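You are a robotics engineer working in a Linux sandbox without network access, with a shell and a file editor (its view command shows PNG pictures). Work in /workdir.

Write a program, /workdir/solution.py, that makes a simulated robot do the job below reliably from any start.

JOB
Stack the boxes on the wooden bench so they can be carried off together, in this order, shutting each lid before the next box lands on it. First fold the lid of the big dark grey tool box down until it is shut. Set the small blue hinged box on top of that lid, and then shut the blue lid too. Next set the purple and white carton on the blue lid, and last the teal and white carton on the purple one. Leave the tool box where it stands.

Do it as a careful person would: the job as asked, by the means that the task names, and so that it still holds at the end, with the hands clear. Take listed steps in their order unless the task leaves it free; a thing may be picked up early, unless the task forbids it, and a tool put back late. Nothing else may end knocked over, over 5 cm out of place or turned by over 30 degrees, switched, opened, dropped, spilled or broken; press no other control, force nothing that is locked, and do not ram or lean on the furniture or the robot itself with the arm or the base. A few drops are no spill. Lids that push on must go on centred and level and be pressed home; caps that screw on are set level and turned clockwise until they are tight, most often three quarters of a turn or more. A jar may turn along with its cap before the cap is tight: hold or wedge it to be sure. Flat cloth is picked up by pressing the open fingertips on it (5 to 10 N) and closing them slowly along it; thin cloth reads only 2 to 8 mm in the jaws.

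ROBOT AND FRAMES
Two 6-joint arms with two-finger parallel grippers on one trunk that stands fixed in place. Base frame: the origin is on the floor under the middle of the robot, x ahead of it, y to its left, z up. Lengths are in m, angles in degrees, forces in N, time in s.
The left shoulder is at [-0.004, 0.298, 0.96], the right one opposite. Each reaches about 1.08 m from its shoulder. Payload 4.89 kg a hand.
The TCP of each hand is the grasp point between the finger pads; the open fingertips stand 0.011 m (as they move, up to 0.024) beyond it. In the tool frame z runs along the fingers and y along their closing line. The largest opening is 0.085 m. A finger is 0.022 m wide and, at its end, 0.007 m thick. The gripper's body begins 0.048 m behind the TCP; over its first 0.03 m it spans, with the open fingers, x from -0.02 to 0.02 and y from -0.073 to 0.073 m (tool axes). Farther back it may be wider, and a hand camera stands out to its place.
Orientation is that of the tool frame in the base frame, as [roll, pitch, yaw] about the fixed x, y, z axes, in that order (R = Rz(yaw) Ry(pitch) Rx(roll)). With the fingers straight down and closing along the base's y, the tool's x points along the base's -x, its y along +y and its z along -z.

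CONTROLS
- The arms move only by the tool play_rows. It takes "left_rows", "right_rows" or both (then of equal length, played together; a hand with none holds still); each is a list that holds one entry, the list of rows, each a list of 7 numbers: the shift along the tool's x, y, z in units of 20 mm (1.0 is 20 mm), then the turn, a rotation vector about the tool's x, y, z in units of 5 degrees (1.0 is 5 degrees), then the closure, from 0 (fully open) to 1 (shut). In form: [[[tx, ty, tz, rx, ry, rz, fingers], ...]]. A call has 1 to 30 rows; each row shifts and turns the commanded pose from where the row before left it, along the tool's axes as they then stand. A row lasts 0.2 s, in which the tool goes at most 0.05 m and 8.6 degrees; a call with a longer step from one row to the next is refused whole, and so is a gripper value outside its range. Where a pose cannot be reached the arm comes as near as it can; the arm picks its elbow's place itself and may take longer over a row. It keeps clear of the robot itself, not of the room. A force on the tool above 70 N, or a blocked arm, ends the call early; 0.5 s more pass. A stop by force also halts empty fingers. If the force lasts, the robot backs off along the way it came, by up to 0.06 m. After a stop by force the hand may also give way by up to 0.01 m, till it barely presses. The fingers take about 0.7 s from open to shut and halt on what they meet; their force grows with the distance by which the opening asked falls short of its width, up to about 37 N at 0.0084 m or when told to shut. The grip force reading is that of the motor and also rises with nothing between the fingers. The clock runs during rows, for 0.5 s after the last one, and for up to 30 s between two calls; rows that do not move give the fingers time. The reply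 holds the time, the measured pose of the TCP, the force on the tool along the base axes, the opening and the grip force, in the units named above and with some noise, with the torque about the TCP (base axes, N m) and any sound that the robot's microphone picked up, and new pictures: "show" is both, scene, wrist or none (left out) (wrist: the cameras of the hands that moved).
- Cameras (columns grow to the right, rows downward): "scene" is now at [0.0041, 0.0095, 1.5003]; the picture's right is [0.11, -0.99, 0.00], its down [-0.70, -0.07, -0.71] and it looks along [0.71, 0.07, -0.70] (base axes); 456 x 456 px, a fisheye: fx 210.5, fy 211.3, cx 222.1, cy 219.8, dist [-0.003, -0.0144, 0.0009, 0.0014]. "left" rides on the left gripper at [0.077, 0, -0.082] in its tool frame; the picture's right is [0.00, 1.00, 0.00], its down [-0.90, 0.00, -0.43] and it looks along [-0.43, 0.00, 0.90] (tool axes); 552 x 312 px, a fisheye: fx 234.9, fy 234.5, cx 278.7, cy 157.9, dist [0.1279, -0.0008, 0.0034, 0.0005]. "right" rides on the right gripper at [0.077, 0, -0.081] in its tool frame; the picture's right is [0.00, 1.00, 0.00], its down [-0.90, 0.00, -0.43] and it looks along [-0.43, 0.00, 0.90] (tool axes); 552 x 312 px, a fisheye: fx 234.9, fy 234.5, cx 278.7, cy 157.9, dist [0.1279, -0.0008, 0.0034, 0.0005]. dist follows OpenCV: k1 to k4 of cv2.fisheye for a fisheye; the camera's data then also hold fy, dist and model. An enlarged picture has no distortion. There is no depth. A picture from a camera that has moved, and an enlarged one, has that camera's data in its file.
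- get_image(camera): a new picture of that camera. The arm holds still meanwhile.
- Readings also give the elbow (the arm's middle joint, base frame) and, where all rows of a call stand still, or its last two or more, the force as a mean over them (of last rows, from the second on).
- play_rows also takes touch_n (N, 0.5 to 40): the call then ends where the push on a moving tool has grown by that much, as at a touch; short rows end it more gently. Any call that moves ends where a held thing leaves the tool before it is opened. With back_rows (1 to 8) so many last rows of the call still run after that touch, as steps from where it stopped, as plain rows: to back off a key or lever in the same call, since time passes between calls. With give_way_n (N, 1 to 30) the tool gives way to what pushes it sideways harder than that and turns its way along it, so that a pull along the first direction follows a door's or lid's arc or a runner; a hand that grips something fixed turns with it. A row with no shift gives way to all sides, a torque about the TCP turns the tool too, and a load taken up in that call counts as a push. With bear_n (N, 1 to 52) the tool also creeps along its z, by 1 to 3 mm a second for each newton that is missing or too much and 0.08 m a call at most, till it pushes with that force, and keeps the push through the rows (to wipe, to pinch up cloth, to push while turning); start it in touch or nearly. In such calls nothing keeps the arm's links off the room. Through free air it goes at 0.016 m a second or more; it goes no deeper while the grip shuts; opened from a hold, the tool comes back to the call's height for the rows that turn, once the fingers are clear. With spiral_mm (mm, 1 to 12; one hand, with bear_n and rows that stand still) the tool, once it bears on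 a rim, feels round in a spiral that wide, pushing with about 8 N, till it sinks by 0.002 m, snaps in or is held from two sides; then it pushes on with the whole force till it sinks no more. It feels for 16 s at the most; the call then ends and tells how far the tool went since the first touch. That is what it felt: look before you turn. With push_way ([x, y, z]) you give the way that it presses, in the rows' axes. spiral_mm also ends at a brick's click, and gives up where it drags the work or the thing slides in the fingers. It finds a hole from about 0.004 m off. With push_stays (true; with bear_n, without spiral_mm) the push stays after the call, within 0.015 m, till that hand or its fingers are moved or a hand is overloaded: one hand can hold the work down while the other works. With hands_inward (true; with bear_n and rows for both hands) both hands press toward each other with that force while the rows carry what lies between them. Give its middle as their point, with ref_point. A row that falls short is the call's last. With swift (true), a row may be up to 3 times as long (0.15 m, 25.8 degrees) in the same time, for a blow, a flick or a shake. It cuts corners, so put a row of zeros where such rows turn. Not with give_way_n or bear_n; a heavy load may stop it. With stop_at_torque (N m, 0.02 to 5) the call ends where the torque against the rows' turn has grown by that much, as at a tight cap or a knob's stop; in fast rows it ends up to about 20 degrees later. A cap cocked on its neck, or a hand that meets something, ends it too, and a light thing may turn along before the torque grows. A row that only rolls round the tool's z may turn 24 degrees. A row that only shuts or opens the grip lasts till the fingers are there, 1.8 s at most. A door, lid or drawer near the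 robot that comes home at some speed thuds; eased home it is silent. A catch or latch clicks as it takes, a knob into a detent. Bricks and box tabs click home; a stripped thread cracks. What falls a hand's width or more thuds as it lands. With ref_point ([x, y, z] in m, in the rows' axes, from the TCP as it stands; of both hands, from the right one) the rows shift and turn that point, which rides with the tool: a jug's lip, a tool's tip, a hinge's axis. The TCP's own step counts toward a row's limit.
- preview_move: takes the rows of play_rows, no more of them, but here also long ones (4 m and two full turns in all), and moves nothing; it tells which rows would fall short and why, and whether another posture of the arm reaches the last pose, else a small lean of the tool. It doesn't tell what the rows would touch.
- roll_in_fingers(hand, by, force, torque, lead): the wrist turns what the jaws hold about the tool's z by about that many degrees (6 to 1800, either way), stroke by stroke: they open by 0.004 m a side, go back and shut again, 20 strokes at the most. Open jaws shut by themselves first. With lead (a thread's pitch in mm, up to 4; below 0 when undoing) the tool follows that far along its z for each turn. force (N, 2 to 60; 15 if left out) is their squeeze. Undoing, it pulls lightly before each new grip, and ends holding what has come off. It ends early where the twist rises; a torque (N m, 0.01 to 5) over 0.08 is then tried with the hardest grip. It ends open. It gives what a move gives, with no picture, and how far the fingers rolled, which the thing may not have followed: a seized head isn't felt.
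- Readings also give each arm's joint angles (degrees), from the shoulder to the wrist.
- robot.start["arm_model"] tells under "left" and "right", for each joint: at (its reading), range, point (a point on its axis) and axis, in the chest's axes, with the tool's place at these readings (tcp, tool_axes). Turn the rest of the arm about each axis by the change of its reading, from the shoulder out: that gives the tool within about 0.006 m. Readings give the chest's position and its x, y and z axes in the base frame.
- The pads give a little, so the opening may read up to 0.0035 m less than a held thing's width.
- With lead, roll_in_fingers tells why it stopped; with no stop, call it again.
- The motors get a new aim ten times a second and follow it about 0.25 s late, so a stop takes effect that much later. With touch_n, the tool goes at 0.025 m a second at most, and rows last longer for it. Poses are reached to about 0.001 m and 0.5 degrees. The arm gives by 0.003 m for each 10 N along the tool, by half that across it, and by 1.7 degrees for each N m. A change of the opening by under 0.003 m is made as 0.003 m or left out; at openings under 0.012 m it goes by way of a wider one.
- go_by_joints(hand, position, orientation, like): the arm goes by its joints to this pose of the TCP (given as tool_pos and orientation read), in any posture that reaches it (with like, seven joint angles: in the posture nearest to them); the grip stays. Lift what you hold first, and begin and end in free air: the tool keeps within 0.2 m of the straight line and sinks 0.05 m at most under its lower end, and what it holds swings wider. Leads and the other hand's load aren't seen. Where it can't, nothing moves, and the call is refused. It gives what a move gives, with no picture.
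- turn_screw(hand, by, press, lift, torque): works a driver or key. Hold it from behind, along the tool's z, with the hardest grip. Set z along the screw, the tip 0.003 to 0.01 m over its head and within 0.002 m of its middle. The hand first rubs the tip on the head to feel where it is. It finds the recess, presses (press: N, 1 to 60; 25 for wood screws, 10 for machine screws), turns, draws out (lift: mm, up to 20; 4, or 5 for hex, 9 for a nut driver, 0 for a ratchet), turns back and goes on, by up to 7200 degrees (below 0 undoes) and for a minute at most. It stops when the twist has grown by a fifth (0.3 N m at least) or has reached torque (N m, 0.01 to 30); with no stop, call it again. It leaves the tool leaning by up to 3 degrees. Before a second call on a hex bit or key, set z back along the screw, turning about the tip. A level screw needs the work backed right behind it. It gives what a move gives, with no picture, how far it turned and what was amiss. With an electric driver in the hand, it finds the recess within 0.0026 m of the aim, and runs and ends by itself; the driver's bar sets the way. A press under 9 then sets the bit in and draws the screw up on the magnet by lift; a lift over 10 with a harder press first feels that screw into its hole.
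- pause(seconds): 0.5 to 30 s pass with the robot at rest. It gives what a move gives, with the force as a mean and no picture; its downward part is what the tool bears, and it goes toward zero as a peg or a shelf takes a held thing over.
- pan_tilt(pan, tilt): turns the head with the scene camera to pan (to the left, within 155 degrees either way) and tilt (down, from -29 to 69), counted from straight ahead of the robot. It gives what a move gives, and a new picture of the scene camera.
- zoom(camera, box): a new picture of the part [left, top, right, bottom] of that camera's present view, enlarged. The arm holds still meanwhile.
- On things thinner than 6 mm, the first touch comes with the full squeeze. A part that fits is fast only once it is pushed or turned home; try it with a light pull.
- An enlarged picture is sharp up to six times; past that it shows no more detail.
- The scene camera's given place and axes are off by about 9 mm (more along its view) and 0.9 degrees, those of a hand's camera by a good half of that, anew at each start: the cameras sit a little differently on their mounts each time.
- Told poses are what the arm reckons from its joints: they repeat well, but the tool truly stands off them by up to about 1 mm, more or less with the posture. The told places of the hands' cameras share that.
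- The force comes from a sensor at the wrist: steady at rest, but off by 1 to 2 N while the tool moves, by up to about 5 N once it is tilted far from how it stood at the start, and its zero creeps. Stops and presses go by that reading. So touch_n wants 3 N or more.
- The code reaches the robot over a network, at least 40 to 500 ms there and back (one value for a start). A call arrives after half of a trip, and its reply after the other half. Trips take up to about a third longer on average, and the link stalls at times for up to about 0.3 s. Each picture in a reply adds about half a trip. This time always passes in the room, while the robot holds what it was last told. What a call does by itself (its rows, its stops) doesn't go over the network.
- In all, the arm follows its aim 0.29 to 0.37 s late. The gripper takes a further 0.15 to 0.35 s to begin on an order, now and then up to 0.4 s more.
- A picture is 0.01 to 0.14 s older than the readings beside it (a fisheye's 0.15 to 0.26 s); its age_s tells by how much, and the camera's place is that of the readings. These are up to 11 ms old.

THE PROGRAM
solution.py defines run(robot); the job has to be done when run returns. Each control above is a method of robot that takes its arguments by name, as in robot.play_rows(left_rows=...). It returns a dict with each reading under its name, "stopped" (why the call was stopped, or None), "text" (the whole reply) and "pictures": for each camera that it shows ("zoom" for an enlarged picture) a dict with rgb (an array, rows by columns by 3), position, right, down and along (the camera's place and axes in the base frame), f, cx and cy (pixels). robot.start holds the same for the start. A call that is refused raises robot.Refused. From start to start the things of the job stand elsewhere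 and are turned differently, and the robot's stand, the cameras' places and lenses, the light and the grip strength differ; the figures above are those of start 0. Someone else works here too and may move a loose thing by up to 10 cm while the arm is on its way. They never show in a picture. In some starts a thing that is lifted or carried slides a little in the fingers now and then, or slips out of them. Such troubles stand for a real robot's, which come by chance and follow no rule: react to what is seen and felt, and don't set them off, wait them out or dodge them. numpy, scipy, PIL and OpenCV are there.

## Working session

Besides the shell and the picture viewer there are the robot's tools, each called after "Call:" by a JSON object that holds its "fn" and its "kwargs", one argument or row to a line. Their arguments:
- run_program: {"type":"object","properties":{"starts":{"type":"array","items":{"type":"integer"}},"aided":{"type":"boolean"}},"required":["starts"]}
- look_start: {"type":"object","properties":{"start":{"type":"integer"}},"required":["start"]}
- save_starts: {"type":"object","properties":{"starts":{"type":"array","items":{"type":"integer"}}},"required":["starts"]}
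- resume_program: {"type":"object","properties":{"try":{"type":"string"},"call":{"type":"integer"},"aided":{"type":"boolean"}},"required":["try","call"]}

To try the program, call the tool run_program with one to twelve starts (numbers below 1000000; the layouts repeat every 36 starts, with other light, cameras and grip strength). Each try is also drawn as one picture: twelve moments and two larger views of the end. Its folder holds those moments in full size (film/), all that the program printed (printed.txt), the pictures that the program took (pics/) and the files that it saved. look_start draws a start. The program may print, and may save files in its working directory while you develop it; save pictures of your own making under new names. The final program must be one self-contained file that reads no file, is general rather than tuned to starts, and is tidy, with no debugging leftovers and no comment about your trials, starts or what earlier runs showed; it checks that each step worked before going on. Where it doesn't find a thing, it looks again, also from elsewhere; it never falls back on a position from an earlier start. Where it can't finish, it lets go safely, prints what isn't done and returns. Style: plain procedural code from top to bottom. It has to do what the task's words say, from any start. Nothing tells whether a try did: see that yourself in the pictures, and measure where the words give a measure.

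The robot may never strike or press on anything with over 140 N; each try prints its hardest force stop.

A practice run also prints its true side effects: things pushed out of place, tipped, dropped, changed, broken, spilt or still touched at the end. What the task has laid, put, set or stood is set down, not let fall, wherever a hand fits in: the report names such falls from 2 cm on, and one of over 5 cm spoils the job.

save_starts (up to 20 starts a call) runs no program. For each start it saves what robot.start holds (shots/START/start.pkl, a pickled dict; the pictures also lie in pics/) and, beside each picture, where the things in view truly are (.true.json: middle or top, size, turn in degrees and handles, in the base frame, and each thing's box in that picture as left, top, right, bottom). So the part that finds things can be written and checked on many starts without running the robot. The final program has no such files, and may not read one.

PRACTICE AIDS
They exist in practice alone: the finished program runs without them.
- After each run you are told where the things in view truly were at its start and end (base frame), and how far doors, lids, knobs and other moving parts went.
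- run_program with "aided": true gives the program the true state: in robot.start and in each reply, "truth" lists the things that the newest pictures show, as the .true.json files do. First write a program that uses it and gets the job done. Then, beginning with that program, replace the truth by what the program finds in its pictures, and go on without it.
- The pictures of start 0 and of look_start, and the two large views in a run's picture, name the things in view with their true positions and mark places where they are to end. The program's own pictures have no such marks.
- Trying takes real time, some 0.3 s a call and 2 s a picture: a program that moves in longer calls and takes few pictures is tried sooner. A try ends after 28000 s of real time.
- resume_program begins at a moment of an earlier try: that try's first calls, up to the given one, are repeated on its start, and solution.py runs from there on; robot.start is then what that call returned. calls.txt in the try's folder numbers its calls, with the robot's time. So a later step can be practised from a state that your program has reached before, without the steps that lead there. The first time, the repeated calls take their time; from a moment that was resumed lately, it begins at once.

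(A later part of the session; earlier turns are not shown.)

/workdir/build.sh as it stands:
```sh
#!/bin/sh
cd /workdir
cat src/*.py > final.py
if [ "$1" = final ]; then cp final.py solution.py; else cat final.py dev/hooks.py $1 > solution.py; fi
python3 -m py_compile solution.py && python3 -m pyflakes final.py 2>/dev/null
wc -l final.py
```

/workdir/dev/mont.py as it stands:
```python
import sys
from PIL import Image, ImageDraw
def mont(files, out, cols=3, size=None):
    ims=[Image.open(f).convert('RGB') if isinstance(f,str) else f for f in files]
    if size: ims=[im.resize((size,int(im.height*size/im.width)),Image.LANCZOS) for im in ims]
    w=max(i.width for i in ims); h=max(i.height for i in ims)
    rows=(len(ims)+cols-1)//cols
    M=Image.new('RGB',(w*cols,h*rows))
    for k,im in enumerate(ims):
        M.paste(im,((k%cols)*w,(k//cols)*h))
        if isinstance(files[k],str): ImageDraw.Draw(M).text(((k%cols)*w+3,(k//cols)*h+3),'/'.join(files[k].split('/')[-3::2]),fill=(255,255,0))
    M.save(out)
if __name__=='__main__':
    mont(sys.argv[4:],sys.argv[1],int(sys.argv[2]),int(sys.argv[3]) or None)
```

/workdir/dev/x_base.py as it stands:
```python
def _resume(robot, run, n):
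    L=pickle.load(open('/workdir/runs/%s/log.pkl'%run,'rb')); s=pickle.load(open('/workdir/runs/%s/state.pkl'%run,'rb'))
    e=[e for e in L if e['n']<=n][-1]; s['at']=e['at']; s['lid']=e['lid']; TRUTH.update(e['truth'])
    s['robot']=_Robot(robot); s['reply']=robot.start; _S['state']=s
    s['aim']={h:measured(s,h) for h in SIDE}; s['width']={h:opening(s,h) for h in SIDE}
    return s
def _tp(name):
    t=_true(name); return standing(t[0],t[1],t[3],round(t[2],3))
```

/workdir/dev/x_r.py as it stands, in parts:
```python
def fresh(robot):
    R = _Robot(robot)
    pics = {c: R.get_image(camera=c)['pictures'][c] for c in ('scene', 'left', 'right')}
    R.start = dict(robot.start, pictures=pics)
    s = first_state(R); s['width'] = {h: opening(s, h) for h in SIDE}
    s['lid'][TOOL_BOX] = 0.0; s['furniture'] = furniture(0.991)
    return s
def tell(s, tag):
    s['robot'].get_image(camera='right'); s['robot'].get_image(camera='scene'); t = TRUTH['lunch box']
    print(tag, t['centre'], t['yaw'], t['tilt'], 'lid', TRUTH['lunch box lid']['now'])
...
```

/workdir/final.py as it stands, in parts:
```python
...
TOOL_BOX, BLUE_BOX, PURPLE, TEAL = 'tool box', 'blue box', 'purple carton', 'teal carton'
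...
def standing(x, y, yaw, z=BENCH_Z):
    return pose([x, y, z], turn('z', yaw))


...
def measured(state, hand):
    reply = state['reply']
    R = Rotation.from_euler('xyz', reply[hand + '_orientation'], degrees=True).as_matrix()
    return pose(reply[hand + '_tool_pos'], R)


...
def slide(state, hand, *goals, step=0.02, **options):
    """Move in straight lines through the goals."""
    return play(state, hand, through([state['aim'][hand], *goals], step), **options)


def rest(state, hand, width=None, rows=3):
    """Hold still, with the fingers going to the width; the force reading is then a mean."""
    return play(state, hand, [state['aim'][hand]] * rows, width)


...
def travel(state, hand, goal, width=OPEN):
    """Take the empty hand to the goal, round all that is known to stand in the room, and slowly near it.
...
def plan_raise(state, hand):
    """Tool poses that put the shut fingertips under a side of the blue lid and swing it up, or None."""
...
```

Call:
{"fn": "resume_program", "kwargs": {
  "try": "044_start1011",
  "call": 91,
  "aided": true
}}

```text
start 1011: the program ran to its end; ended at 1343 s after 393 calls; force stops 0; side effects: none; picture: runs/045_start1011/film.png
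truly, at the start (base frame, m): second tool box lid middle [0.945, -0.028, 1.117], turned to 105.0 degrees (shut 0.0, open 105.0); lunch box middle [0.778, -0.592, 0.921], turned 29.0 degrees; lunch box lid middle [0.724, -0.494, 1.01], turned to 105.0 degrees (shut 0.0, open 105.0); staple carton middle [0.66, 0.469, 0.922], turned -128.0 degrees; anchor carton middle [0.698, 0.236, 0.922], turned 14.0 degrees
truly, at the end (base frame, m): second tool box lid middle [0.769, -0.028, 1.067], turned to -0.0 degrees (shut 0.0, open 105.0); lunch box middle [0.717, -0.376, 0.922], turned -88.0 degrees; lunch box lid middle [0.716, -0.376, 0.97], turned to 2.6 degrees (shut 0.0, open 105.0); staple carton middle [0.66, 0.469, 0.922], turned -128.0 degrees; anchor carton middle [0.698, 0.236, 0.922], turned 14.0 degrees; second fitting chest drawer middle [1.066, -0.5, 1.111], slid to 0.0 (shut 0.0, open 0.215); third fitting chest drawer middle [1.066, -0.5, 1.041], slid to 0.0 (shut 0.0, open 0.215); top fitting chest drawer middle [1.066, -0.5, 1.18], slid to 0.0 (shut 0.0, open 0.215); bottom fitting chest drawer middle [1.062, -0.5, 0.959], slid to -0.0 (shut 0.0, open 0.215)
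truly, parts that move: second tool box lid turns from 0 (shut) to 105 (open) degrees: 105 at the start, -0 to 105 on the way, -0 at the end; lunch box lid turns from 0 (shut) to 105 (open) degrees: 105 at the start, 2.1 to 105 on the way, 2.6 at the end; key blank drawer slides from 0 (shut) to 160 (open) mm: -0 at the start, -0 to -0 on the way, -0 at the end; cord cleat drawer slides from 0 (shut) to 160 (open) mm: 0 at the start, 0 to 0 on the way, 0 at the end; mending plate drawer slides from 0 (shut) to 160 (open) mm: -0 at the start, -0 to -0 on the way, -0 at the end; top fitting chest drawer slides from 0 (shut) to 215 (open) mm: 0 at the start, 0 to 0 on the way, 0 at the end; second fitting chest drawer slides from 0 (shut) to 215 (open) mm: 0 at the start, 0 to 0 on the way, 0 at the end; third fitting chest drawer slides from 0 (shut) to 215 (open) mm: 0 at the start, 0 to 0 on the way, 0 at the end
start [0.754, -0.472, 0.922] 40.0 0 lid 2.6
False
after [0.797, -0.424, 0.922] 44.0 0 lid 2.6
knocked [0.757, -0.577, 0.922] -2.0 0 lid 105.0
True
after [0.757, -0.577, 0.922] -2.0 0 lid 105.0
knocked [0.915, -0.451, 0.922] 90.0 0 lid 105.0
True
after [0.915, -0.451, 0.922] 90.0 0 lid 105.0
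knocked [0.905, -0.451, 0.922] 89.0 0 lid 27.9
True
after [0.905, -0.451, 0.922] 89.0 0 lid 27.9
knocked [0.697, -0.354, 0.922] -151.0 0 lid 105.0
True
after [0.697, -0.354, 0.922] -151.0 0 lid 105.0
knocked [0.712, -0.474, 0.922] -80.0 0 lid 2.6
False
after [0.717, -0.376, 0.922] -88.0 0 lid 2.6
```

```bash
cd /workdir && grep -v "   w \|search [pt]" runs/045_start1011/trace.txt | sed -n 2,12p | cut -c1-150; cat > dev/x_r2.py <<'E'
def run(robot):
    s = fresh(robot); hand = 'right'
    s['at'][TOOL_BOX] = standing(0.77, -0.028, 0); s['at'][BLUE_BOX] = _tp(BLUE_BOX); s['lid'][BLUE_BOX] = 0
    way = plan_raise(s, hand); travel(s, hand, way[0], 0)
    for i, T in enumerate(way[1:7]):
        slide(s, hand, T, step=0.002); rest(s, hand); tell(s, 'st %d F %s z %.4f' % (i, s['reply']['right_ft_force'], measured(s, hand)[2, 3] - T[2, 3]))
        if i < 3: s['robot'].zoom(camera='right', box=[200, 110, 360, 270])
E
./build.sh "dev/x_base.py dev/x_r.py dev/x_r2.py"
```

```text
 11   226    search blue box (0.804 -0.516 0.900 138) err 50.2 -43.5 -0.5 yaw 7.9 tilt 0/0 q 0.66 s 0.76 0.2s
 14   234    search blue box (0.757 -0.484 0.900 95) err 2.8 -11.6 -0.5 yaw -35.2 tilt 0/0 q 0.74 s 0.50 0.2s
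 18   246    search blue box (0.731 -0.422 0.900 -53) err -23.4 50.3 -0.5 yaw 176.6 tilt 0/0 q 0.74 s 0.85 0.1s
 18   246 inspect right blue box False
 21   252    search blue box (0.753 -0.472 0.900 129) err -0.9 0.4 -0.5 yaw -0.6 tilt 0/0 q 0.97 s 0.79 0.2s
 21   252 inspect right blue box True
 31   295    search blue box (0.809 -0.512 0.900 134) err 48.6 -47.5 -0.5 yaw 3.5 tilt 0/0 q 0.65 s 1.00 0.2s
 35   304    search blue box (0.764 -0.478 0.900 95) err 3.6 -13.1 -0.5 yaw -34.8 tilt 0/0 q 0.75 s 0.50 0.1s
 39   316    search blue box (0.736 -0.415 0.900 -53) err -24.0 49.7 -0.5 yaw 177.4 tilt 0/0 q 0.74 s 0.85 0.1s
 39   316 inspect right blue box False
 42   322    search blue box (0.761 -0.462 0.900 130) err 1.3 3.0 -0.5 yaw 0.1 tilt 0/0 q 0.96 s 1.00 0.1s
1385 final.py
```

Call:
{"fn": "resume_program", "kwargs": {
  "try": "044_start1011",
  "call": 91,
  "aided": true
}}

```text
start 1011: the program ran to its end; ended at 258 s after 32 calls; force stops 0; side effects: none; picture: runs/046_start1011/film.png
truly, at the start (base frame, m): second tool box lid middle [0.945, -0.028, 1.117], turned to 105.0 degrees (shut 0.0, open 105.0); lunch box middle [0.778, -0.592, 0.921], turned 29.0 degrees; lunch box lid middle [0.724, -0.494, 1.01], turned to 105.0 degrees (shut 0.0, open 105.0); staple carton middle [0.66, 0.469, 0.922], turned -128.0 degrees; anchor carton middle [0.698, 0.236, 0.922], turned 14.0 degrees
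truly, at the end (base frame, m): second tool box lid middle [0.769, -0.028, 1.067], turned to -0.0 degrees (shut 0.0, open 105.0); lunch box middle [0.761, -0.465, 0.922], turned 41.0 degrees; lunch box lid middle [0.762, -0.466, 0.97], turned to 2.6 degrees (shut 0.0, open 105.0); staple carton middle [0.66, 0.469, 0.922], turned -128.0 degrees; anchor carton middle [0.698, 0.236, 0.922], turned 14.0 degrees; bottom fitting chest drawer middle [1.062, -0.5, 0.959], slid to 0.0 (shut 0.0, open 0.215); third fitting chest drawer middle [1.066, -0.5, 1.041], slid to 0.0 (shut 0.0, open 0.215); second fitting chest drawer middle [1.066, -0.5, 1.111], slid to 0.0 (shut 0.0, open 0.215); top fitting chest drawer middle [1.066, -0.5, 1.18], slid to 0.0 (shut 0.0, open 0.215)
truly, parts that move: second tool box lid turns from 0 (shut) to 105 (open) degrees: 105 at the start, -0 to 105 on the way, -0 at the end; lunch box lid turns from 0 (shut) to 105 (open) degrees: 105 at the start, 2.6 to 105 on the way, 2.6 at the end; top fitting chest drawer slides from 0 (shut) to 215 (open) mm: 0 at the start, 0 to 0 on the way, 0 at the end; second fitting chest drawer slides from 0 (shut) to 215 (open) mm: 0 at the start, 0 to 0 on the way, 0 at the end; third fitting chest drawer slides from 0 (shut) to 215 (open) mm: 0 at the start, 0 to 0 on the way, 0 at the end; bottom fitting chest drawer slides from 0 (shut) to 215 (open) mm: 0 at the start, 0 to 0 on the way, 0 at the end
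st 0 F [-0.9, -0.7, 1.8] z -0.0003 [0.754, -0.472, 0.922] 40.0 0 lid 2.6
st 1 F [-1.2, -0.6, 1.1] z -0.0005 [0.754, -0.472, 0.922] 40.0 0 lid 2.6
st 2 F [-1.6, -0.6, 1.3] z -0.0012 [0.756, -0.47, 0.922] 40.0 0 lid 2.6
st 3 F [-0.9, -0.7, 1.7] z -0.0014 [0.756, -0.47, 0.922] 40.0 0 lid 2.6
st 4 F [-1.7, -0.8, 2.1] z -0.0008 [0.761, -0.465, 0.922] 41.0 0 lid 2.6
st 5 F [-1.3, -0.3, 1.3] z -0.0010 [0.761, -0.465, 0.922] 41.0 0 lid 2.6
```

```bash
cd /workdir && python3 dev/mont.py dev/out.png 3 400 $(ls runs/046_start1011/pics/*zoom.png | tail -3)
```

```text
(no output)
```

View /workdir/dev/out.png

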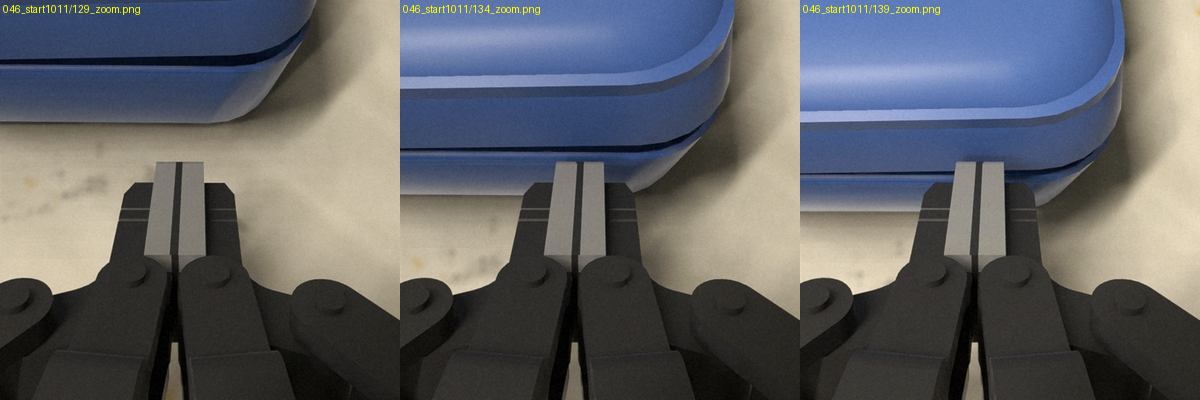

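```bash
cd /workdir && ls && ls dev && wc -l src/*.py && cat src/60_lids.py
```

```text
__pycache__
build.sh
dev
final.py
pics
runs
shots
solution.py
src
start0
base.py
c1.py
c2.py
c3.py
c4.py
c5.py
c6.py
d1.py
d2.py
d3.py
data.py
dbg.py
e1.py
e2.py
e3.py
e4.py
e5.py
e6.py
e7.py
e8.py
e9.py
fing.py
fing2.py
fl.py
hooks.py
kin.py
layouts.json
lv.py
mont.py
off.py
out.png
p1.py
p2.py
p3.py
p4.py
p5.py
q1.py
sm.py
tr.sh
util.py
v1.py
v2.py
viz.py
x_16.py
x_bal.py
x_base.py
x_f.py
x_lid.py
x_r.py
x_r2.py
x_res.py
   95 src/10_head.py
   99 src/15_things.py
  123 src/20_arm.py
  113 src/30_move.py
  238 src/40_see.py
  141 src/45_find.py
  194 src/50_plan.py
  191 src/60_lids.py
  191 src/70_stack.py
 1385 total


# ---------------------------------------------------------------- the lids

def press_lid(state, hand, name, x, y):
    """Press the lid home at x, y of the box's frame. Returns whether it then lies at its shut height."""
    T = state['at'][name]
    own, point = blocks_of(name, T), apply(T, [x, y, top_of(name)])
    shut = next(fingertip_poses(hand, point, obstacles(state, [name]) + own[2:], own[:2]), None)
    if shut is None:
        raise Unfinished('the lid of the %s is out of reach' % name)
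    travel(state, hand, shifted(shut, UP * 0.03), 0)
    for push in (5, 12, 24, 40):
        slide(state, hand, shifted(shut, UP * -0.02), step=0.003, touch_n=push)
        slide(state, hand, shifted(shut, UP * 0.014))
        if 'click' in state['heard']:
            break
    touched = slide(state, hand, shifted(shut, UP * -0.008), step=0.002, touch_n=3)
    height = measured(state, hand)[2, 3] - shut[2, 3]
    slide(state, hand, shifted(shut, UP * 0.03))
    return bool(touched) and abs(height) < (0.006 if 'click' in state['heard'] else 0.0025)


def rim_pose(T, angle, lean, width=None, out=0.0):
    """The left hand on the front wall of the tool box's lid, with the wall's edge on its lower finger."""
    edge = apply(T @ lid_frame(TOOL_BOX, angle), [-0.204 - out, 0.062, 0])
    R = T[:3, :3] @ pointing(0, lean, -90)
    if width is None:
        askew = np.radians(180 - lean - angle)
        width = 0.004 / np.cos(askew) + 0.011 * max(0.0, np.tan(askew))
    return pose(edge + np.sign(R[2, 1]) * R[:, 1] * width / 2 + R[:, 2] * (0.014 - tip_ahead(width)), R)


def fold_tool_lid(state):
    """Pinch the lid's front wall and draw it past its balance, then let it down on the lower finger."""
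    hand, T = 'left', state['at'][TOOL_BOX]
    stations = np.array([(LID_OPEN, 78), (96, 82), (87, 87), (78, 88), (70, 85), (63, 80), (58, 73)])
    start = rim_pose(T, *stations[0])
    travel(state, hand, backed(start, 0.08), 0.04)
    stopped = slide(state, hand, start, step=0.005, touch_n=5)
    rest(state, hand)
    free = force(state, hand)
    if not stopped:
        rest(state, hand, 0, 5)
    if stopped or not 0.0015 < opening(state, hand) < 0.012:
        rest(state, hand, 0.04)
        slide(state, hand, backed(start, 0.08))
        return False

    # A light push toward the hinge keeps the box from being lifted or dragged.
    out = 0.0
    for before, after in zip([stations[0], *stations], stations):
        rest(state, hand, rows=2)
        outward = -(T @ lid_frame(TOOL_BOX, before[0]))[:3, 0]
        out += np.clip(((force(state, hand) - free) @ outward - 4) * 0.00025, -0.003, 0.003)
        play(state, hand, [rim_pose(T, *(before + (after - before) * k / 4), out=out) for k in range(1, 5)])
    play(state, hand, [state['aim'][hand]] * 10, np.linspace(0.03, OPEN, 10))
    rest(state, hand, rows=1)
    way = [rim_pose(T, angle, lean, OPEN, out) for angle, lean, out in
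           ((41, 64, 0), (30, 55, 0.004), (20, 52, 0.006), (12, 50, 0.006), (6, 50, 0.006))]
    slide(state, hand, *way, step=0.008)
    slide(state, hand, backed(way[-1], 0.03), step=0.002)
    slide(state, hand, backed(shifted(way[-1], T[:3, 0] * -0.03), 0.06))
    return True


def find_handle(state, hand):
    """Measure the shut tool box by the dark handle on its lid. Returns whether that is seen."""
    T, top = state['at'][TOOL_BOX], top_of(TOOL_BOX)
    bar = np.vstack([ring(0.0095, 0.084, top, 0.004), ring(0.0095, 0.076, top + HANDLE[2], 0.004)])
    use(state, hand)
    for tool in itertools.islice(viewpoints(state, hand, apply(T, ring(0.03, 0.09, top + 0.025)), 0.24,
                                            obstacles(state, [TOOL_BOX])), 3):
        travel(state, hand, tool)
        view = look(state, hand, apply(T, ring(0.06, 0.125, top)))
        value = view['hsv'][..., 2].copy()
        pixel = np.linalg.norm(view['eye'][:3, 3] - apply(T, [0, 0, top])) / view['f']
        hidden = covered(state, view, {BLUE_BOX} & set(state['at']))
        mask = (value < 0.72 * morph(value, cv2.MORPH_CLOSE, 0.045 / pixel)) & ~hidden
        mask = morph(mask & (paint(view, [apply(T, ring(0.06, 0.125, top))]) > 0), cv2.MORPH_OPEN, 0.003 / pixel) > 0
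        starts = [[T[0, 3] + dx, T[1, 3], yaw_of(T)] for dx in np.arange(-0.04, 0.041, 0.01)]
        values, quality, seen = fit(view, mask, hidden, [bar], lambda v: standing(*v), starts, [0.005, 0.008, 3])
        if quality > 0.6 and seen > 0.75:
            state['at'][TOOL_BOX] = standing(*values)
            return True
    return False


def check_lid(state, hand, name):
    """Look whether the lid lies down, keeping clear of where it would stand if it does not."""
    last = state['at'][name]
    state['furniture'].append(blocks_of(name, last, LID_OPEN)[1])
    state['lid'][name] = 0.0
    down = False
    try:
        down = find_handle(state, hand) if name == TOOL_BOX else inspect(state, hand, name)
    finally:
        state['furniture'].pop()
        if not down:
            state['at'][name], state['lid'][name] = last, LID_OPEN
    return down


def shut_tool_box(state):
    hand = 'left'
    use(state, hand)
    state['heard'] = ''
    for attempt in range(3):
        if state['lid'][TOOL_BOX] and fold_tool_lid(state):
            check_lid(state, hand, TOOL_BOX)
        if state['lid'][TOOL_BOX]:
            if not inspect(state, hand, TOOL_BOX):
                break
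        elif press_lid(state, hand, TOOL_BOX, -0.08, 0.03) and find_handle(state, hand):
            return
    raise Unfinished('the lid of the tool box does not shut')


def fold_blue_lid(state):
    """Take the side of the lid loosely between the fingers and roll it down about its hinge."""
    hand, T, width = 'right', state['at'][BLUE_BOX], LID_DEPTH[BLUE_BOX] + 0.018
    near = -np.sign(T[0, 1])
    blocks = obstacles(state, [BLUE_BOX]) + blocks_of(BLUE_BOX, T)[:1]
    for camera in (1, -1):
        axes = np.column_stack([[camera, 0, 0], [0, 0, camera * near], [0, -near, 0]])
        tips = pose([-0.108, near * (SIZE[BLUE_BOX][1] - 0.018), LID_DEPTH[BLUE_BOX] / 2], axes)
        hold = backed(tips, tip_ahead(width))
        arc = [T @ lid_frame(BLUE_BOX, angle) @ hold for angle in np.linspace(LID_OPEN, 14, 23)]
        if clearance(hand, [backed(arc[0], 0.06), *arc, backed(arc[-1], 0.06)], width, blocks) > 0:
            travel(state, hand, backed(arc[0], 0.06), width)
            if not slide(state, hand, arc[0], step=0.005, touch_n=4):
                play(state, hand, arc)
            slide(state, hand, backed(state['aim'][hand], 0.025), step=0.002)
            slide(state, hand, backed(state['aim'][hand], 0.045))
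            return
    raise Unfinished('the lid of the blue box is out of reach')


def plan_raise(state, hand):
    """Tool poses that put the shut fingertips under a side of the blue lid and swing it up, or None."""
    T, blocks = state['at'][BLUE_BOX], obstacles(state, [BLUE_BOX])
    stations = [(0.8, -0.025), (0.8, 0.003), (8, 0.007), (22, 0.012), (22, 0.022), *((a, 0.022) for a in range(30, 99, 4))]
    for lean, askew, side, roll in itertools.product((55, 45, 35), (0, 20, -20, 40, -40), (1, -1), (180, 0)):
        R = pointing(askew - 90 * side, lean, roll)
        edge = R @ [0.011 if roll else -0.011, 0, tip_ahead(0)]
        way = [T @ pose(apply(lid_frame(BLUE_BOX, angle), [-0.1, side * (SIZE[BLUE_BOX][1] - depth), 0]) - edge, R)
               for angle, depth in stations]
        way = [shifted(way[0], UP * 0.04), *way, backed(way[-1], 0.05)]
        if clearance(hand, way, 0, blocks) > 0.01:
            return way
    return None


def reopen_blue_box(state, hand):
    """Raise the blue lid if a slip has thrown it down. Returns whether the box is seen standing open."""
    for attempt in range(4):
        last = state['at'][BLUE_BOX]
        if inspect(state, hand, BLUE_BOX):
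            return True
        state['at'][BLUE_BOX] = last
        if not check_lid(state, hand, BLUE_BOX):
            break
        try:
            way = plan_raise(state, hand)
            if way is None:
                raise Unfinished('the lid of the blue box has fallen and is out of reach')
            travel(state, hand, way[0], 0)
            slide(state, hand, *way[1:], step=0.004, touch_n=8)
            slide(state, hand, backed(state['aim'][hand], 0.03))
        finally:
            state['lid'][BLUE_BOX] = LID_OPEN
    return False


def shut_blue_box(state):
    hand = 'right'
    use(state, hand)
    state['heard'] = ''
    for attempt in range(3):
        if state['lid'][BLUE_BOX]:
            fold_blue_lid(state)
            check_lid(state, hand, BLUE_BOX)
        if state['lid'][BLUE_BOX]:
            if not inspect(state, hand, BLUE_BOX):
                break
            continue
        # Press where the tool box's lid still bears the blue box.
        middle = apply(inverse(state['at'][TOOL_BOX]), state['at'][BLUE_BOX][:3, 3])
        if press_lid(state, hand, BLUE_BOX, abs(middle[1]) - 0.182, 0) and inspect(state, hand, BLUE_BOX):
            return
    raise Unfinished('the lid of the blue box does not shut')
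```

```bash
cd /workdir && cat src/70_stack.py && cat dev/x_r.py dev/x_r2.py dev/x_base.py
```

```text
# ---------------------------------------------------------------- stacking

def in_place(state, name):
    """Whether the thing was last seen standing well on the one before it."""
    below = ORDER[ORDER.index(name) - 1]
    T = inverse(state['at'][below] @ pose(UP * top_of(below))) @ state['at'][name]
    x, y, z = T[:3, 3]
    if name == BLUE_BOX:
        return abs(z) < 0.01 and abs(x) < 0.02 and -0.169 < y < -0.149 and abs(wrap(yaw_of(T) - 90)) < 8
    return abs(z) < 0.01 and (np.hypot(x, y) < 0.012 if name == TEAL else -0.008 < x < 0.035 and abs(y) < 0.04)


def holding(state, hand, name):
    width = opening(state, hand)
    if name == BLUE_BOX:
        return 0.0008 < width < 0.012
    return abs(width - HELD_WIDTH[name]) < 0.003 and state['reply'][hand + '_grasp_force'] > 3


def let_go(state, hand, name):
    rest(state, hand, LOOSE_WIDTH[name], 4)
    slide(state, hand, backed(state['aim'][hand], APPROACH), step=0.01)


def take(state, hand, name, grip):
    """Look once more and close the hand on the thing. Where that fails, the hand is left open and clear."""
    T = state['at'][name]
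    use(state, hand)
    travel(state, hand, backed(T @ grip, APPROACH), LOOSE_WIDTH[name])
    view = look(state, hand, apply(T, np.vstack(solids(name, LID_OPEN)) * [1.4, 1.4, 1]))
    values, quality, _ = fit_thing(state, view, name, coloured(view, name), lambda v: standing(*v, T[2, 3]),
                                   [[*T[:2, 3], yaw_of(T)]], [0.006, 0.006, 4])
    now = standing(*values, T[2, 3])
    distance, angle = difference(T, now)
    if quality < 0.7 or distance > 0.012 or angle > 8:
        return False
    if name != BLUE_BOX and joints_for(hand, now @ grip) is not None:
        T = state['at'][name] = now
    slide(state, hand, backed(T @ grip, APPROACH - 0.01))
    slide(state, hand, T @ grip, step=0.005, touch_n=5)
    if difference(state['aim'][hand], T @ grip)[0] < 0.01:
        rest(state, hand, 0 if name == BLUE_BOX else HELD_WIDTH[name] - 0.004, 5)
        if holding(state, hand, name):
            return True
    let_go(state, hand, name)
    return False


def grip_seen(state, hand, name, grip):
    """The grip as the hand's camera shows it, in case the thing has slid in the fingers."""
    view = look(state, hand, apply(state['aim'][hand] @ inverse(grip), np.vstack(solids(name, LID_OPEN)) * 1.2))
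    tool = measured(state, hand)

    def in_hand(x, z, swing, sag=0.0):
        return pose([x, 0, z], turn('y', swing) @ turn('x', sag)) @ inverse(grip)

    count = 4 if name == BLUE_BOX else 3
    values, quality, _ = fit_thing(state, view, name, coloured(view, name), lambda v: tool @ in_hand(*v),
                                   [[0, 0, swing, 0][:count] for swing in (0, -12, 12)], [0.005, 0.005, 5, 4][:count])
    return inverse(in_hand(*values[:3])) if quality > 0.75 else grip


def set_down(state, hand, name, goal, grip):
    """Lower the held thing until it bears on what is under it. The blue box droops, so it is pressed level."""
    seen = grip_seen(state, hand, name, grip)
    tool = goal @ seen
    if any(joints_for(hand, T, 8.0) is None for T in (shifted(tool, UP * 0.02), backed(tool, APPROACH))):
        tool = pose(tool[:3, 3], (goal @ grip)[:3, :3])
    if not slide(state, hand, shifted(tool, UP * (LIFT[name] - 0.02)), step=0.005):
        slide(state, hand, shifted(tool, UP * -0.05), step=0.002, touch_n=12 if name == BLUE_BOX else 4)


def carry(state, hand, name, goal, grip, path):
    """Take the gripped thing to the goal and note where it is left. Returns whether it stayed in the hand."""
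    if slide(state, hand, *[T @ grip for T in path], step=0.026) and holding(state, hand, name):
        reached = np.argmin([difference(T @ grip, state['aim'][hand])[0] for T in path])
        slide(state, hand, *[T @ grip for T in path[reached::-1]])
        goal = state['at'][name]
    if holding(state, hand, name):
        set_down(state, hand, name, goal, grip)
    kept, left = holding(state, hand, name), state['aim'][hand] @ inverse(grip)
    state['at'][name] = standing(*left[:2, 3], yaw_of(left), max(levels(state, name, left[:3, 3])))
    let_go(state, hand, name)
    return kept


def drag(state, hand, name):
    """Draw a carton that cannot be gripped into the open, with the fingertips on its top."""
    plan = plan_drag(state, hand, name)
    if plan is None:
        raise Unfinished('the %s can neither be gripped nor drawn out' % name)
    tools, goal = plan
    use(state, hand)
    travel(state, hand, shifted(tools[0], UP * 0.03), 0)
    rest(state, hand)
    push = max(1.0, float(force(state, hand)[2]) + 5)
    if slide(state, hand, shifted(tools[0], UP * -0.008), step=0.003, touch_n=3):
        offset = state['aim'][hand][:3, 3] - tools[0][:3, 3]
        play(state, hand, [shifted(tool, offset) for tool in tools], bear_n=push, push_way=(-tools[0][2, :3]).tolist())
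        state['at'][name] = goal
    state['aim'][hand] = measured(state, hand)
    slide(state, hand, shifted(state['aim'][hand], UP * 0.03))


def check_below(state, name):
    """Measure again what the thing is to stand on, and put that right if need be."""
    if name == BLUE_BOX:
        find_handle(state, 'left')
    elif name == PURPLE:
        find(state, 'right', BLUE_BOX)
    else:
        stack(state, PURPLE)


def stack(state, name):
    """Put the thing on the one before it, by way of a better place if need be. What has slipped is set down anew."""
    hand, slipped, aimed_at_stack = nearer_hand(state, name), False, False
    level = stack_goals(state, name)[0][2, 3]
    for attempt in range(20):
        if not (slipped and name == BLUE_BOX and reopen_blue_box(state, hand)):
            find(state, hand, name)
        if aimed_at_stack and state['at'][name][2, 3] < level - 0.01:
            check_below(state, name)
        if in_place(state, name) and not slipped:
            return
        move, aimed_at_stack = plan_move(state, name), False
        if move:
            hand, goal, grip, path = move
            if take(state, hand, name, grip):
                slipped = not carry(state, hand, name, goal, grip, path)
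                aimed_at_stack = goal[2, 3] > level - 0.01
        elif in_place(state, name):
            return
        elif name == BLUE_BOX:
            break
        else:
            hand = nearer_hand(state, name)
            drag(state, hand, name)
    raise Unfinished('the %s could not be put in its place' % name)


# ---------------------------------------------------------------- the job

STEPS = [('look the bench over', survey),
         ('shut the tool box', shut_tool_box),
         ('set the blue box on the tool box', stack, BLUE_BOX),
         ('shut the blue box', shut_blue_box),
         ('set the purple carton on the blue box', stack, PURPLE),
         ('set the teal carton on the purple one', stack, TEAL)]


def first_state(robot):
    pictures = robot.start['pictures']
    state = {'robot': robot, 'reply': robot.start, 'heard': '', 'at': {}, 'furniture': furniture(0.92),
             'lid': {TOOL_BOX: LID_OPEN, BLUE_BOX: LID_OPEN}, 'clutter': np.zeros(len(BENCH_GRID), np.uint8),
             'lens': dict(pictures), 'correction': {camera: np.eye(4) for camera in pictures}}
    state['aim'] = {hand: measured(state, hand) for hand in SIDE}
    state['width'] = {hand: OPEN for hand in SIDE}
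    state['seat'] = {hand: inverse(state['aim'][hand]) @ camera_pose(pictures[hand]) for hand in SIDE}
    return state


def withdraw(state):
    """Set down whatever is still held, and take the hands clear."""
    for hand in SIDE:
        try:
            for name in (BLUE_BOX, PURPLE):
                if holding(state, hand, name):
                    slide(state, hand, shifted(state['aim'][hand], UP * -0.35), step=0.005, touch_n=4)
                    let_go(state, hand, name)
            park(state, hand)
        except (Unfinished, state['robot'].Refused) as why:
            print('The %s hand stays where it is: %s.' % (hand, why))


def run(robot):
    state = first_state(robot)
    steps, failures = list(STEPS), 0
    while steps and failures < 2:
        words, step, *things = steps[0]
        try:
            step(state, *things)
            steps, failures = steps[1:], 0
        except (Unfinished, robot.Refused) as why:
            print('Could not %s: %s.' % (words, why))
            failures += 1
            withdraw(state)
    withdraw(state)
    print('Not done: %s.' % '; '.join(step[0] for step in steps) if steps else 'The boxes are shut and stacked.')
def fresh(robot):
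    R = _Robot(robot)
    pics = {c: R.get_image(camera=c)['pictures'][c] for c in ('scene', 'left', 'right')}
    R.start = dict(robot.start, pictures=pics)
    s = first_state(R); s['width'] = {h: opening(s, h) for h in SIDE}
    s['lid'][TOOL_BOX] = 0.0; s['furniture'] = furniture(0.991)
    return s
def tell(s, tag):
    s['robot'].get_image(camera='right'); s['robot'].get_image(camera='scene'); t = TRUTH['lunch box']
    print(tag, t['centre'], t['yaw'], t['tilt'], 'lid', TRUTH['lunch box lid']['now'])
def knock(s):
    T = s['at'][BLUE_BOX]; ahead = np.degrees(np.arctan2(T[1, 3] + 0.42, T[0, 3]))
    for lean in (0, 15, 30):
      for roll in (0, 90, -90, 180):
        way = [pose(apply(T, [x, 0, z]), pointing(ahead, lean, roll)) for x, z in ((0.175, 0.24), (0.175, 0.19), (0.03, 0.19), (0.03, 0.26))]
        if clearance('right', way, 0, obstacles(s, [BLUE_BOX])) > 0.005:
            travel(s, 'right', way[0], 0); slide(s, 'right', *way[1:], step=0.006); return True
def run(robot):
    s = fresh(robot); hand = 'right'
    s['at'][TOOL_BOX] = standing(0.77, -0.028, 0); s['at'][BLUE_BOX] = shifted(_tp(BLUE_BOX), [0.02, 0.01, 0])
    calibrate(s, hand); WATCH.add('reopen_blue_box')
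    try:
        tell(s, 'start'); print(reopen_blue_box(s, hand)); tell(s, 'after')
        for x, y, yaw in ((0.76, -0.47, 90), (0.8, -0.45, 180), (0.74, -0.48, 235), (0.75, -0.45, -60), (0.72, -0.47, 10)):
            for k in range(3):
                plan = plan_carry(hand, BLUE_BOX, s['at'][BLUE_BOX], [standing(x, y, yaw)], obstacles(s, [BLUE_BOX]))
                done = not plan or (take(s, hand, BLUE_BOX, plan[1]) and carry(s, hand, BLUE_BOX, *plan))
                reopen_blue_box(s, hand)
                if done: break
            knock(s); tell(s, 'knocked'); print(reopen_blue_box(s, hand)); tell(s, 'after')
    except Unfinished as e: print('Not done', e)
    finally: pickle.dump(LOG, open('log.pkl', 'wb'))
def run(robot):
    s = fresh(robot); hand = 'right'
    s['at'][TOOL_BOX] = standing(0.77, -0.028, 0); s['at'][BLUE_BOX] = _tp(BLUE_BOX); s['lid'][BLUE_BOX] = 0
    way = plan_raise(s, hand); travel(s, hand, way[0], 0)
    for i, T in enumerate(way[1:7]):
        slide(s, hand, T, step=0.002); rest(s, hand); tell(s, 'st %d F %s z %.4f' % (i, s['reply']['right_ft_force'], measured(s, hand)[2, 3] - T[2, 3]))
        if i < 3: s['robot'].zoom(camera='right', box=[200, 110, 360, 270])
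def _resume(robot, run, n):
    L=pickle.load(open('/workdir/runs/%s/log.pkl'%run,'rb')); s=pickle.load(open('/workdir/runs/%s/state.pkl'%run,'rb'))
    e=[e for e in L if e['n']<=n][-1]; s['at']=e['at']; s['lid']=e['lid']; TRUTH.update(e['truth'])
    s['robot']=_Robot(robot); s['reply']=robot.start; _S['state']=s
    s['aim']={h:measured(s,h) for h in SIDE}; s['width']={h:opening(s,h) for h in SIDE}
    return s
def _tp(name):
    t=_true(name); return standing(t[0],t[1],t[3],round(t[2],3))
```

```bash
cd /workdir && cat src/10_head.py src/15_things.py src/30_move.py
```

```text
"""Shut the tool box and stack the blue hinged box, the purple carton and the teal carton on it."""
import itertools

import numpy as np
import cv2
from scipy.ndimage import binary_fill_holes, map_coordinates
from scipy.optimize import least_squares, minimize
from scipy.spatial.transform import Rotation

UP = np.array([0.0, 0.0, 1.0])
SIDE = {'left': 1.0, 'right': -1.0}
BENCH_Z = 0.9

# Arm and hand (m).
SHOULDER = np.array([0.06, 0.42, 0.96])
UPPER_ARM, FOREARM, WRIST_SIDE, WRIST_LINK, HAND = 0.425, 0.392, 0.134, 0.1, 0.242
OPEN = 0.085


class Unfinished(Exception):
    """A step of the job cannot be done."""


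# ---------------------------------------------------------------- geometry

def turn(axis, degrees):
    """Rotation matrix about the x, y or z axis."""
    c, s = np.cos(np.radians(degrees)), np.sin(np.radians(degrees))
    return np.array({'x': [[1, 0, 0], [0, c, -s], [0, s, c]],
                     'y': [[c, 0, s], [0, 1, 0], [-s, 0, c]],
                     'z': [[c, -s, 0], [s, c, 0], [0, 0, 1]]}[axis])


def spin(vector):
    """Rotation matrix of a rotation vector."""
    return cv2.Rodrigues(np.array(vector, float))[0]


def unit(v):
    return np.array(v, float) / np.linalg.norm(v)


def pose(p, R=np.eye(3)):
    T = np.eye(4)
    T[:3, :3], T[:3, 3] = R, p
    return T


def inverse(T):
    return pose(-T[:3, :3].T @ T[:3, 3], T[:3, :3].T)


def apply(T, points):
    return np.asarray(points, float) @ T[:3, :3].T + T[:3, 3]


def shifted(T, shift):
    return pose(T[:3, 3] + shift, T[:3, :3])


def backed(T, distance):
    """The tool pose drawn back along its fingers."""
    return shifted(T, -distance * T[:3, 2])


def yaw_of(T):
    return np.degrees(np.arctan2(T[1, 0], T[0, 0]))


def wrap(degrees):
    return (degrees + 180) % 360 - 180


def difference(A, B):
    """Distance (m) and angle (degrees) between two poses."""
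    cosine = (np.trace(A[:3, :3].T @ B[:3, :3]) - 1) / 2
    return np.linalg.norm(A[:3, 3] - B[:3, 3]), np.degrees(np.arccos(np.clip(cosine, -1, 1)))


def pointing(heading=0.0, lean=0.0, roll=0.0):
    """Tool axes: fingers down, leant toward the heading, then rolled about themselves."""
    return turn('z', heading) @ turn('y', 180 - lean) @ turn('z', roll)


def between(A, B, step, degrees=7.5):
    """Evenly spaced poses after A up to B."""
    distance, angle = difference(A, B)
    n = max(1, int(np.ceil(max(distance / step, angle / degrees))))
    vector = Rotation.from_matrix(A[:3, :3].T @ B[:3, :3]).as_rotvec()
    return [pose(A[:3, 3] + (B[:3, 3] - A[:3, 3]) * k / n, A[:3, :3] @ spin(vector * k / n))
            for k in range(1, n + 1)]


def through(poses, step, degrees=7.5):
    return [T for A, B in zip(poses, poses[1:]) for T in between(A, B, step, degrees)]


# ---------------------------------------------------------------- the things
# A thing's frame lies in the middle of its foot with z up. A box has its hinge toward +x,
# a carton its length along x and its white stripe toward -y.

TOOL_BOX, BLUE_BOX, PURPLE, TEAL = 'tool box', 'blue box', 'purple carton', 'teal carton'
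ORDER = [TOOL_BOX, BLUE_BOX, PURPLE, TEAL]
SIZE = {TOOL_BOX: (0.104, 0.2, 0.123), BLUE_BOX: (0.069, 0.105, 0.043),
        PURPLE: (0.045, 0.03, 0.045), TEAL: (0.045, 0.03, 0.045)}      # half x, half y, height
HINGE = {TOOL_BOX: (0.106, 0, 0.124), BLUE_BOX: (0.071, 0, 0.045)}
LID_DEPTH = {TOOL_BOX: 0.055, BLUE_BOX: 0.03}
TAPER = {TOOL_BOX: 0.008, BLUE_BOX: 0.004}
LID_OPEN = 105.0
HANDLE = (0.011, 0.085, 0.019)
STRIPE = 0.017


def lid_frame(name, angle):
    """The lid's frame on its hinge: it reaches along -x, and its top faces +z."""
    return pose(HINGE[name], turn('y', angle))


def top_of(name):
    """Height of the flat top of a shut box or a carton."""
    return HINGE[name][2] + LID_DEPTH[name] if name in HINGE else SIZE[name][2]


def ring(half_x, half_y, z, radius=0.0):
    """Points round a level rectangle with rounded corners."""
    return np.array([[sx * (half_x - radius + radius * np.cos(a)), sy * (half_y - radius + radius * np.sin(a)), z]
                     for sx in (1, -1) for sy in (1, -1) for a in np.radians([0, 30, 60, 90] if radius else [0])])


def solids(name, angle=0.0):
    """The thing's convex parts as point sets in its own frame, the lid last."""
    x, y, z = SIZE[name]
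    if name not in HINGE:
        return [np.vstack([ring(x, y, 0), ring(x, y, z)])]
    taper, depth, corner = TAPER[name], LID_DEPTH[name], 0.018
    body = np.vstack([ring(x - taper, y - taper, 0, corner), ring(x, y, z, corner)])
    lid = np.vstack([ring(x, y, 0, corner), ring(x, y, depth - 0.008, corner),
                     ring(x - 0.006, y - 0.006, depth, corner)])
    return [body, apply(lid_frame(name, angle), lid - [HINGE[name][0], 0, 0])]


def block(T, low, high):
    """An obstacle: the box from corner low to corner high in the frame T."""
    low, high = np.array(low, float), np.array(high, float)
    return inverse(T @ pose((low + high) / 2)), (high - low) / 2


def furniture(foot):
    """The bench, the green chest on its right with its foot that far ahead, and the shelf on the left."""
    return [block(np.eye(4), [foot - 0.39, -1.0, 0.5], [1.6, 1.5, BENCH_Z]),
            block(np.eye(4), [foot - 0.04, -0.9, 0], [1.6, 0, 1.275]),
            block(np.eye(4), [foot + 0.075, 0, 1.08], [1.6, 1.5, 1.45])]


def bench_edge(blocks):
    """How far ahead the bench, the first of the blocks, begins."""
    into, half = blocks[0]
    return -into[0, 3] - half[0]


def blocks_of(name, T, angle=0.0):
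    """The thing as obstacles, its body first."""
    x, y, z = SIZE[name]
    found = [block(T, [-x, -y, 0], [x, y, z])]
    if name in HINGE:
        lid, middle, depth = T @ lid_frame(name, angle), -HINGE[name][0], LID_DEPTH[name]
        found.append(block(lid, [middle - x - 0.008, -y, 0], [0, y, depth]))
        if name == TOOL_BOX:
            found.append(block(lid, [middle - HANDLE[0], -HANDLE[1], depth],
                               [middle + HANDLE[0], HANDLE[1], depth + HANDLE[2]]))
    return found


def skin(name, angle=0.0):
    """Points over the thing's surface in its own frame, as balls of no size."""
    points = []
    for into, half in blocks_of(name, np.eye(4), angle):
        lines = [np.linspace(-h, h, int(h / 0.018) + 2) for h in half]
        points.append(apply(inverse(into), np.stack(np.meshgrid(*lines), axis=-1).reshape(-1, 3)))
    points = np.vstack(points)
    return np.column_stack([points, np.zeros(len(points))])


def standing(x, y, yaw, z=BENCH_Z):
    return pose([x, y, z], turn('z', yaw))


def obstacles(state, but=()):
    """The furniture and the things, as far as they have been seen."""
    blocks = list(state['furniture'])
    for name, T in state['at'].items():
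        if name not in but:
            blocks += blocks_of(name, T, state['lid'].get(name, 0.0))
    return blocks


# ---------------------------------------------------------------- moving

def measured(state, hand):
    reply = state['reply']
    R = Rotation.from_euler('xyz', reply[hand + '_orientation'], degrees=True).as_matrix()
    return pose(reply[hand + '_tool_pos'], R)


def opening(state, hand):
    return state['reply'][hand + '_grip_width']


def force(state, hand):
    return np.array(state['reply'][hand + '_ft_force'])


def play(state, hand, poses, widths=None, **options):
    """Play one row for each pose. Returns why the move was stopped, or None."""
    widths = np.broadcast_to(state['width'][hand] if widths is None else widths, len(poses))
    for first in range(0, len(poses), 30):
        rows, A = [], state['aim'][hand]
        for B, width in zip(poses[first:first + 30], widths[first:first + 30]):
            step = inverse(A) @ B
            vector = Rotation.from_matrix(step[:3, :3]).as_rotvec(degrees=True)
            closure = np.clip(1 - width / OPEN, 0, 1)
            rows.append([float(v) for v in (*(step[:3, 3] / 0.02), *(vector / 5), closure)])
            A, state['width'][hand] = B, float(width)
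        reply = state['reply'] = state['robot'].play_rows(**{hand + '_rows': [rows]}, **options)
        state['heard'] += ' '.join(line for line in reply['text'].split('\n') if line.startswith('heard'))
        state['aim'][hand] = measured(state, hand) if reply['stopped'] else A
        if reply['stopped']:
            return reply['stopped']
    return None


def slide(state, hand, *goals, step=0.02, **options):
    """Move in straight lines through the goals."""
    return play(state, hand, through([state['aim'][hand], *goals], step), **options)


def rest(state, hand, width=None, rows=3):
    """Hold still, with the fingers going to the width; the force reading is then a mean."""
    return play(state, hand, [state['aim'][hand]] * rows, width)


def settle(state, hand):
    """In free air, take up any difference between the aim and where the tool stands."""
    aim, now = state['aim'][hand], measured(state, hand)
    distance, angle = difference(aim, now)
    if distance > 0.002 or angle > 1.0:
        state['aim'][hand] = now
        slide(state, hand, aim)


def joint_path(hand, corners):
    """Joint angles along straight lines through the corners, a short step of the tool apart."""
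    joints = [corners[0]]
    for a, b in zip(corners, corners[1:]):
        distance = difference(arm_frames(hand, a)[0], arm_frames(hand, b)[0])[0]
        joints += list(np.linspace(a, b, int(max(np.abs(b - a).max() / 5, distance / 0.035)) + 2)[1:])
    return joints


def find_path(hand, a, b, width, blocks):
    """Joint angles that take the empty hand clear of the blocks from a to b, or None."""
    wanted = min(0.035, arm_gap(hand, [a, b], width, blocks) - 0.002)
    chance = np.random.default_rng(0)
    for attempt in range(300):
        draw = min(1.0, 0.2 + attempt / 40)
        shares = [chance.random()] if attempt % 2 else [0.25 * chance.random(), 1 - 0.25 * chance.random()]
        vias = [a + (b - a) * share + draw * chance.normal([0, -22, 12, -5, 0, 0], [10, 12, 15, 15, 8, 0])
                for share in shares if attempt]
        corners = [a, *(joints_for(hand, arm_frames(hand, q)[0]) for q in vias), b]
        if all(q is not None for q in corners):
            joints = joint_path(hand, corners)
            if arm_gap(hand, joints, width, blocks) >= wanted:
                return joints
    return None


def travel(state, hand, goal, width=OPEN):
    """Take the empty hand to the goal, round all that is known to stand in the room, and slowly near it.

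    The fingers go to the width before they set out if it is narrower, else on arrival.
    """
    narrow, blocks = min(width, state['width'][hand]), obstacles(state)
    start, end = np.delete(state['reply'][hand + '_joint angles'], 2), joints_for(hand, goal)
    path = None if end is None else find_path(hand, start, end, narrow, blocks)
    if path is None:
        raise Unfinished('the %s hand finds no clear way' % hand)
    rows = [state['aim'][hand]] * (4 if narrow < state['width'][hand] else 1)
    for a, b in zip(path, path[1:]):
        step = np.clip(0.7 * arm_gap(hand, [a, b], narrow, blocks), 0.01, 0.045)
        rows += between(rows[-1], arm_frames(hand, b)[0], step, min(8.2, 300 * step))
    waits = 4 if narrow < width else 0
    stopped = play(state, hand, rows + [goal] * waits, [narrow] * len(rows) + [width] * waits)
    if stopped:
        raise Unfinished('the %s hand was stopped on its way (%s)' % (hand, stopped))
    settle(state, hand)


def park(state, hand):
    """Put the hand aside, out of the other arm's way and out of the head camera's view of the bench."""
    home = pose([0.42, 0.66 * SIDE[hand], 1.36], pointing())
    if difference(state['aim'][hand], home)[0] > 0.01:
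        travel(state, hand, home)


def use(state, hand):
    """Make room for this hand."""
    park(state, 'left' if hand == 'right' else 'right')
```

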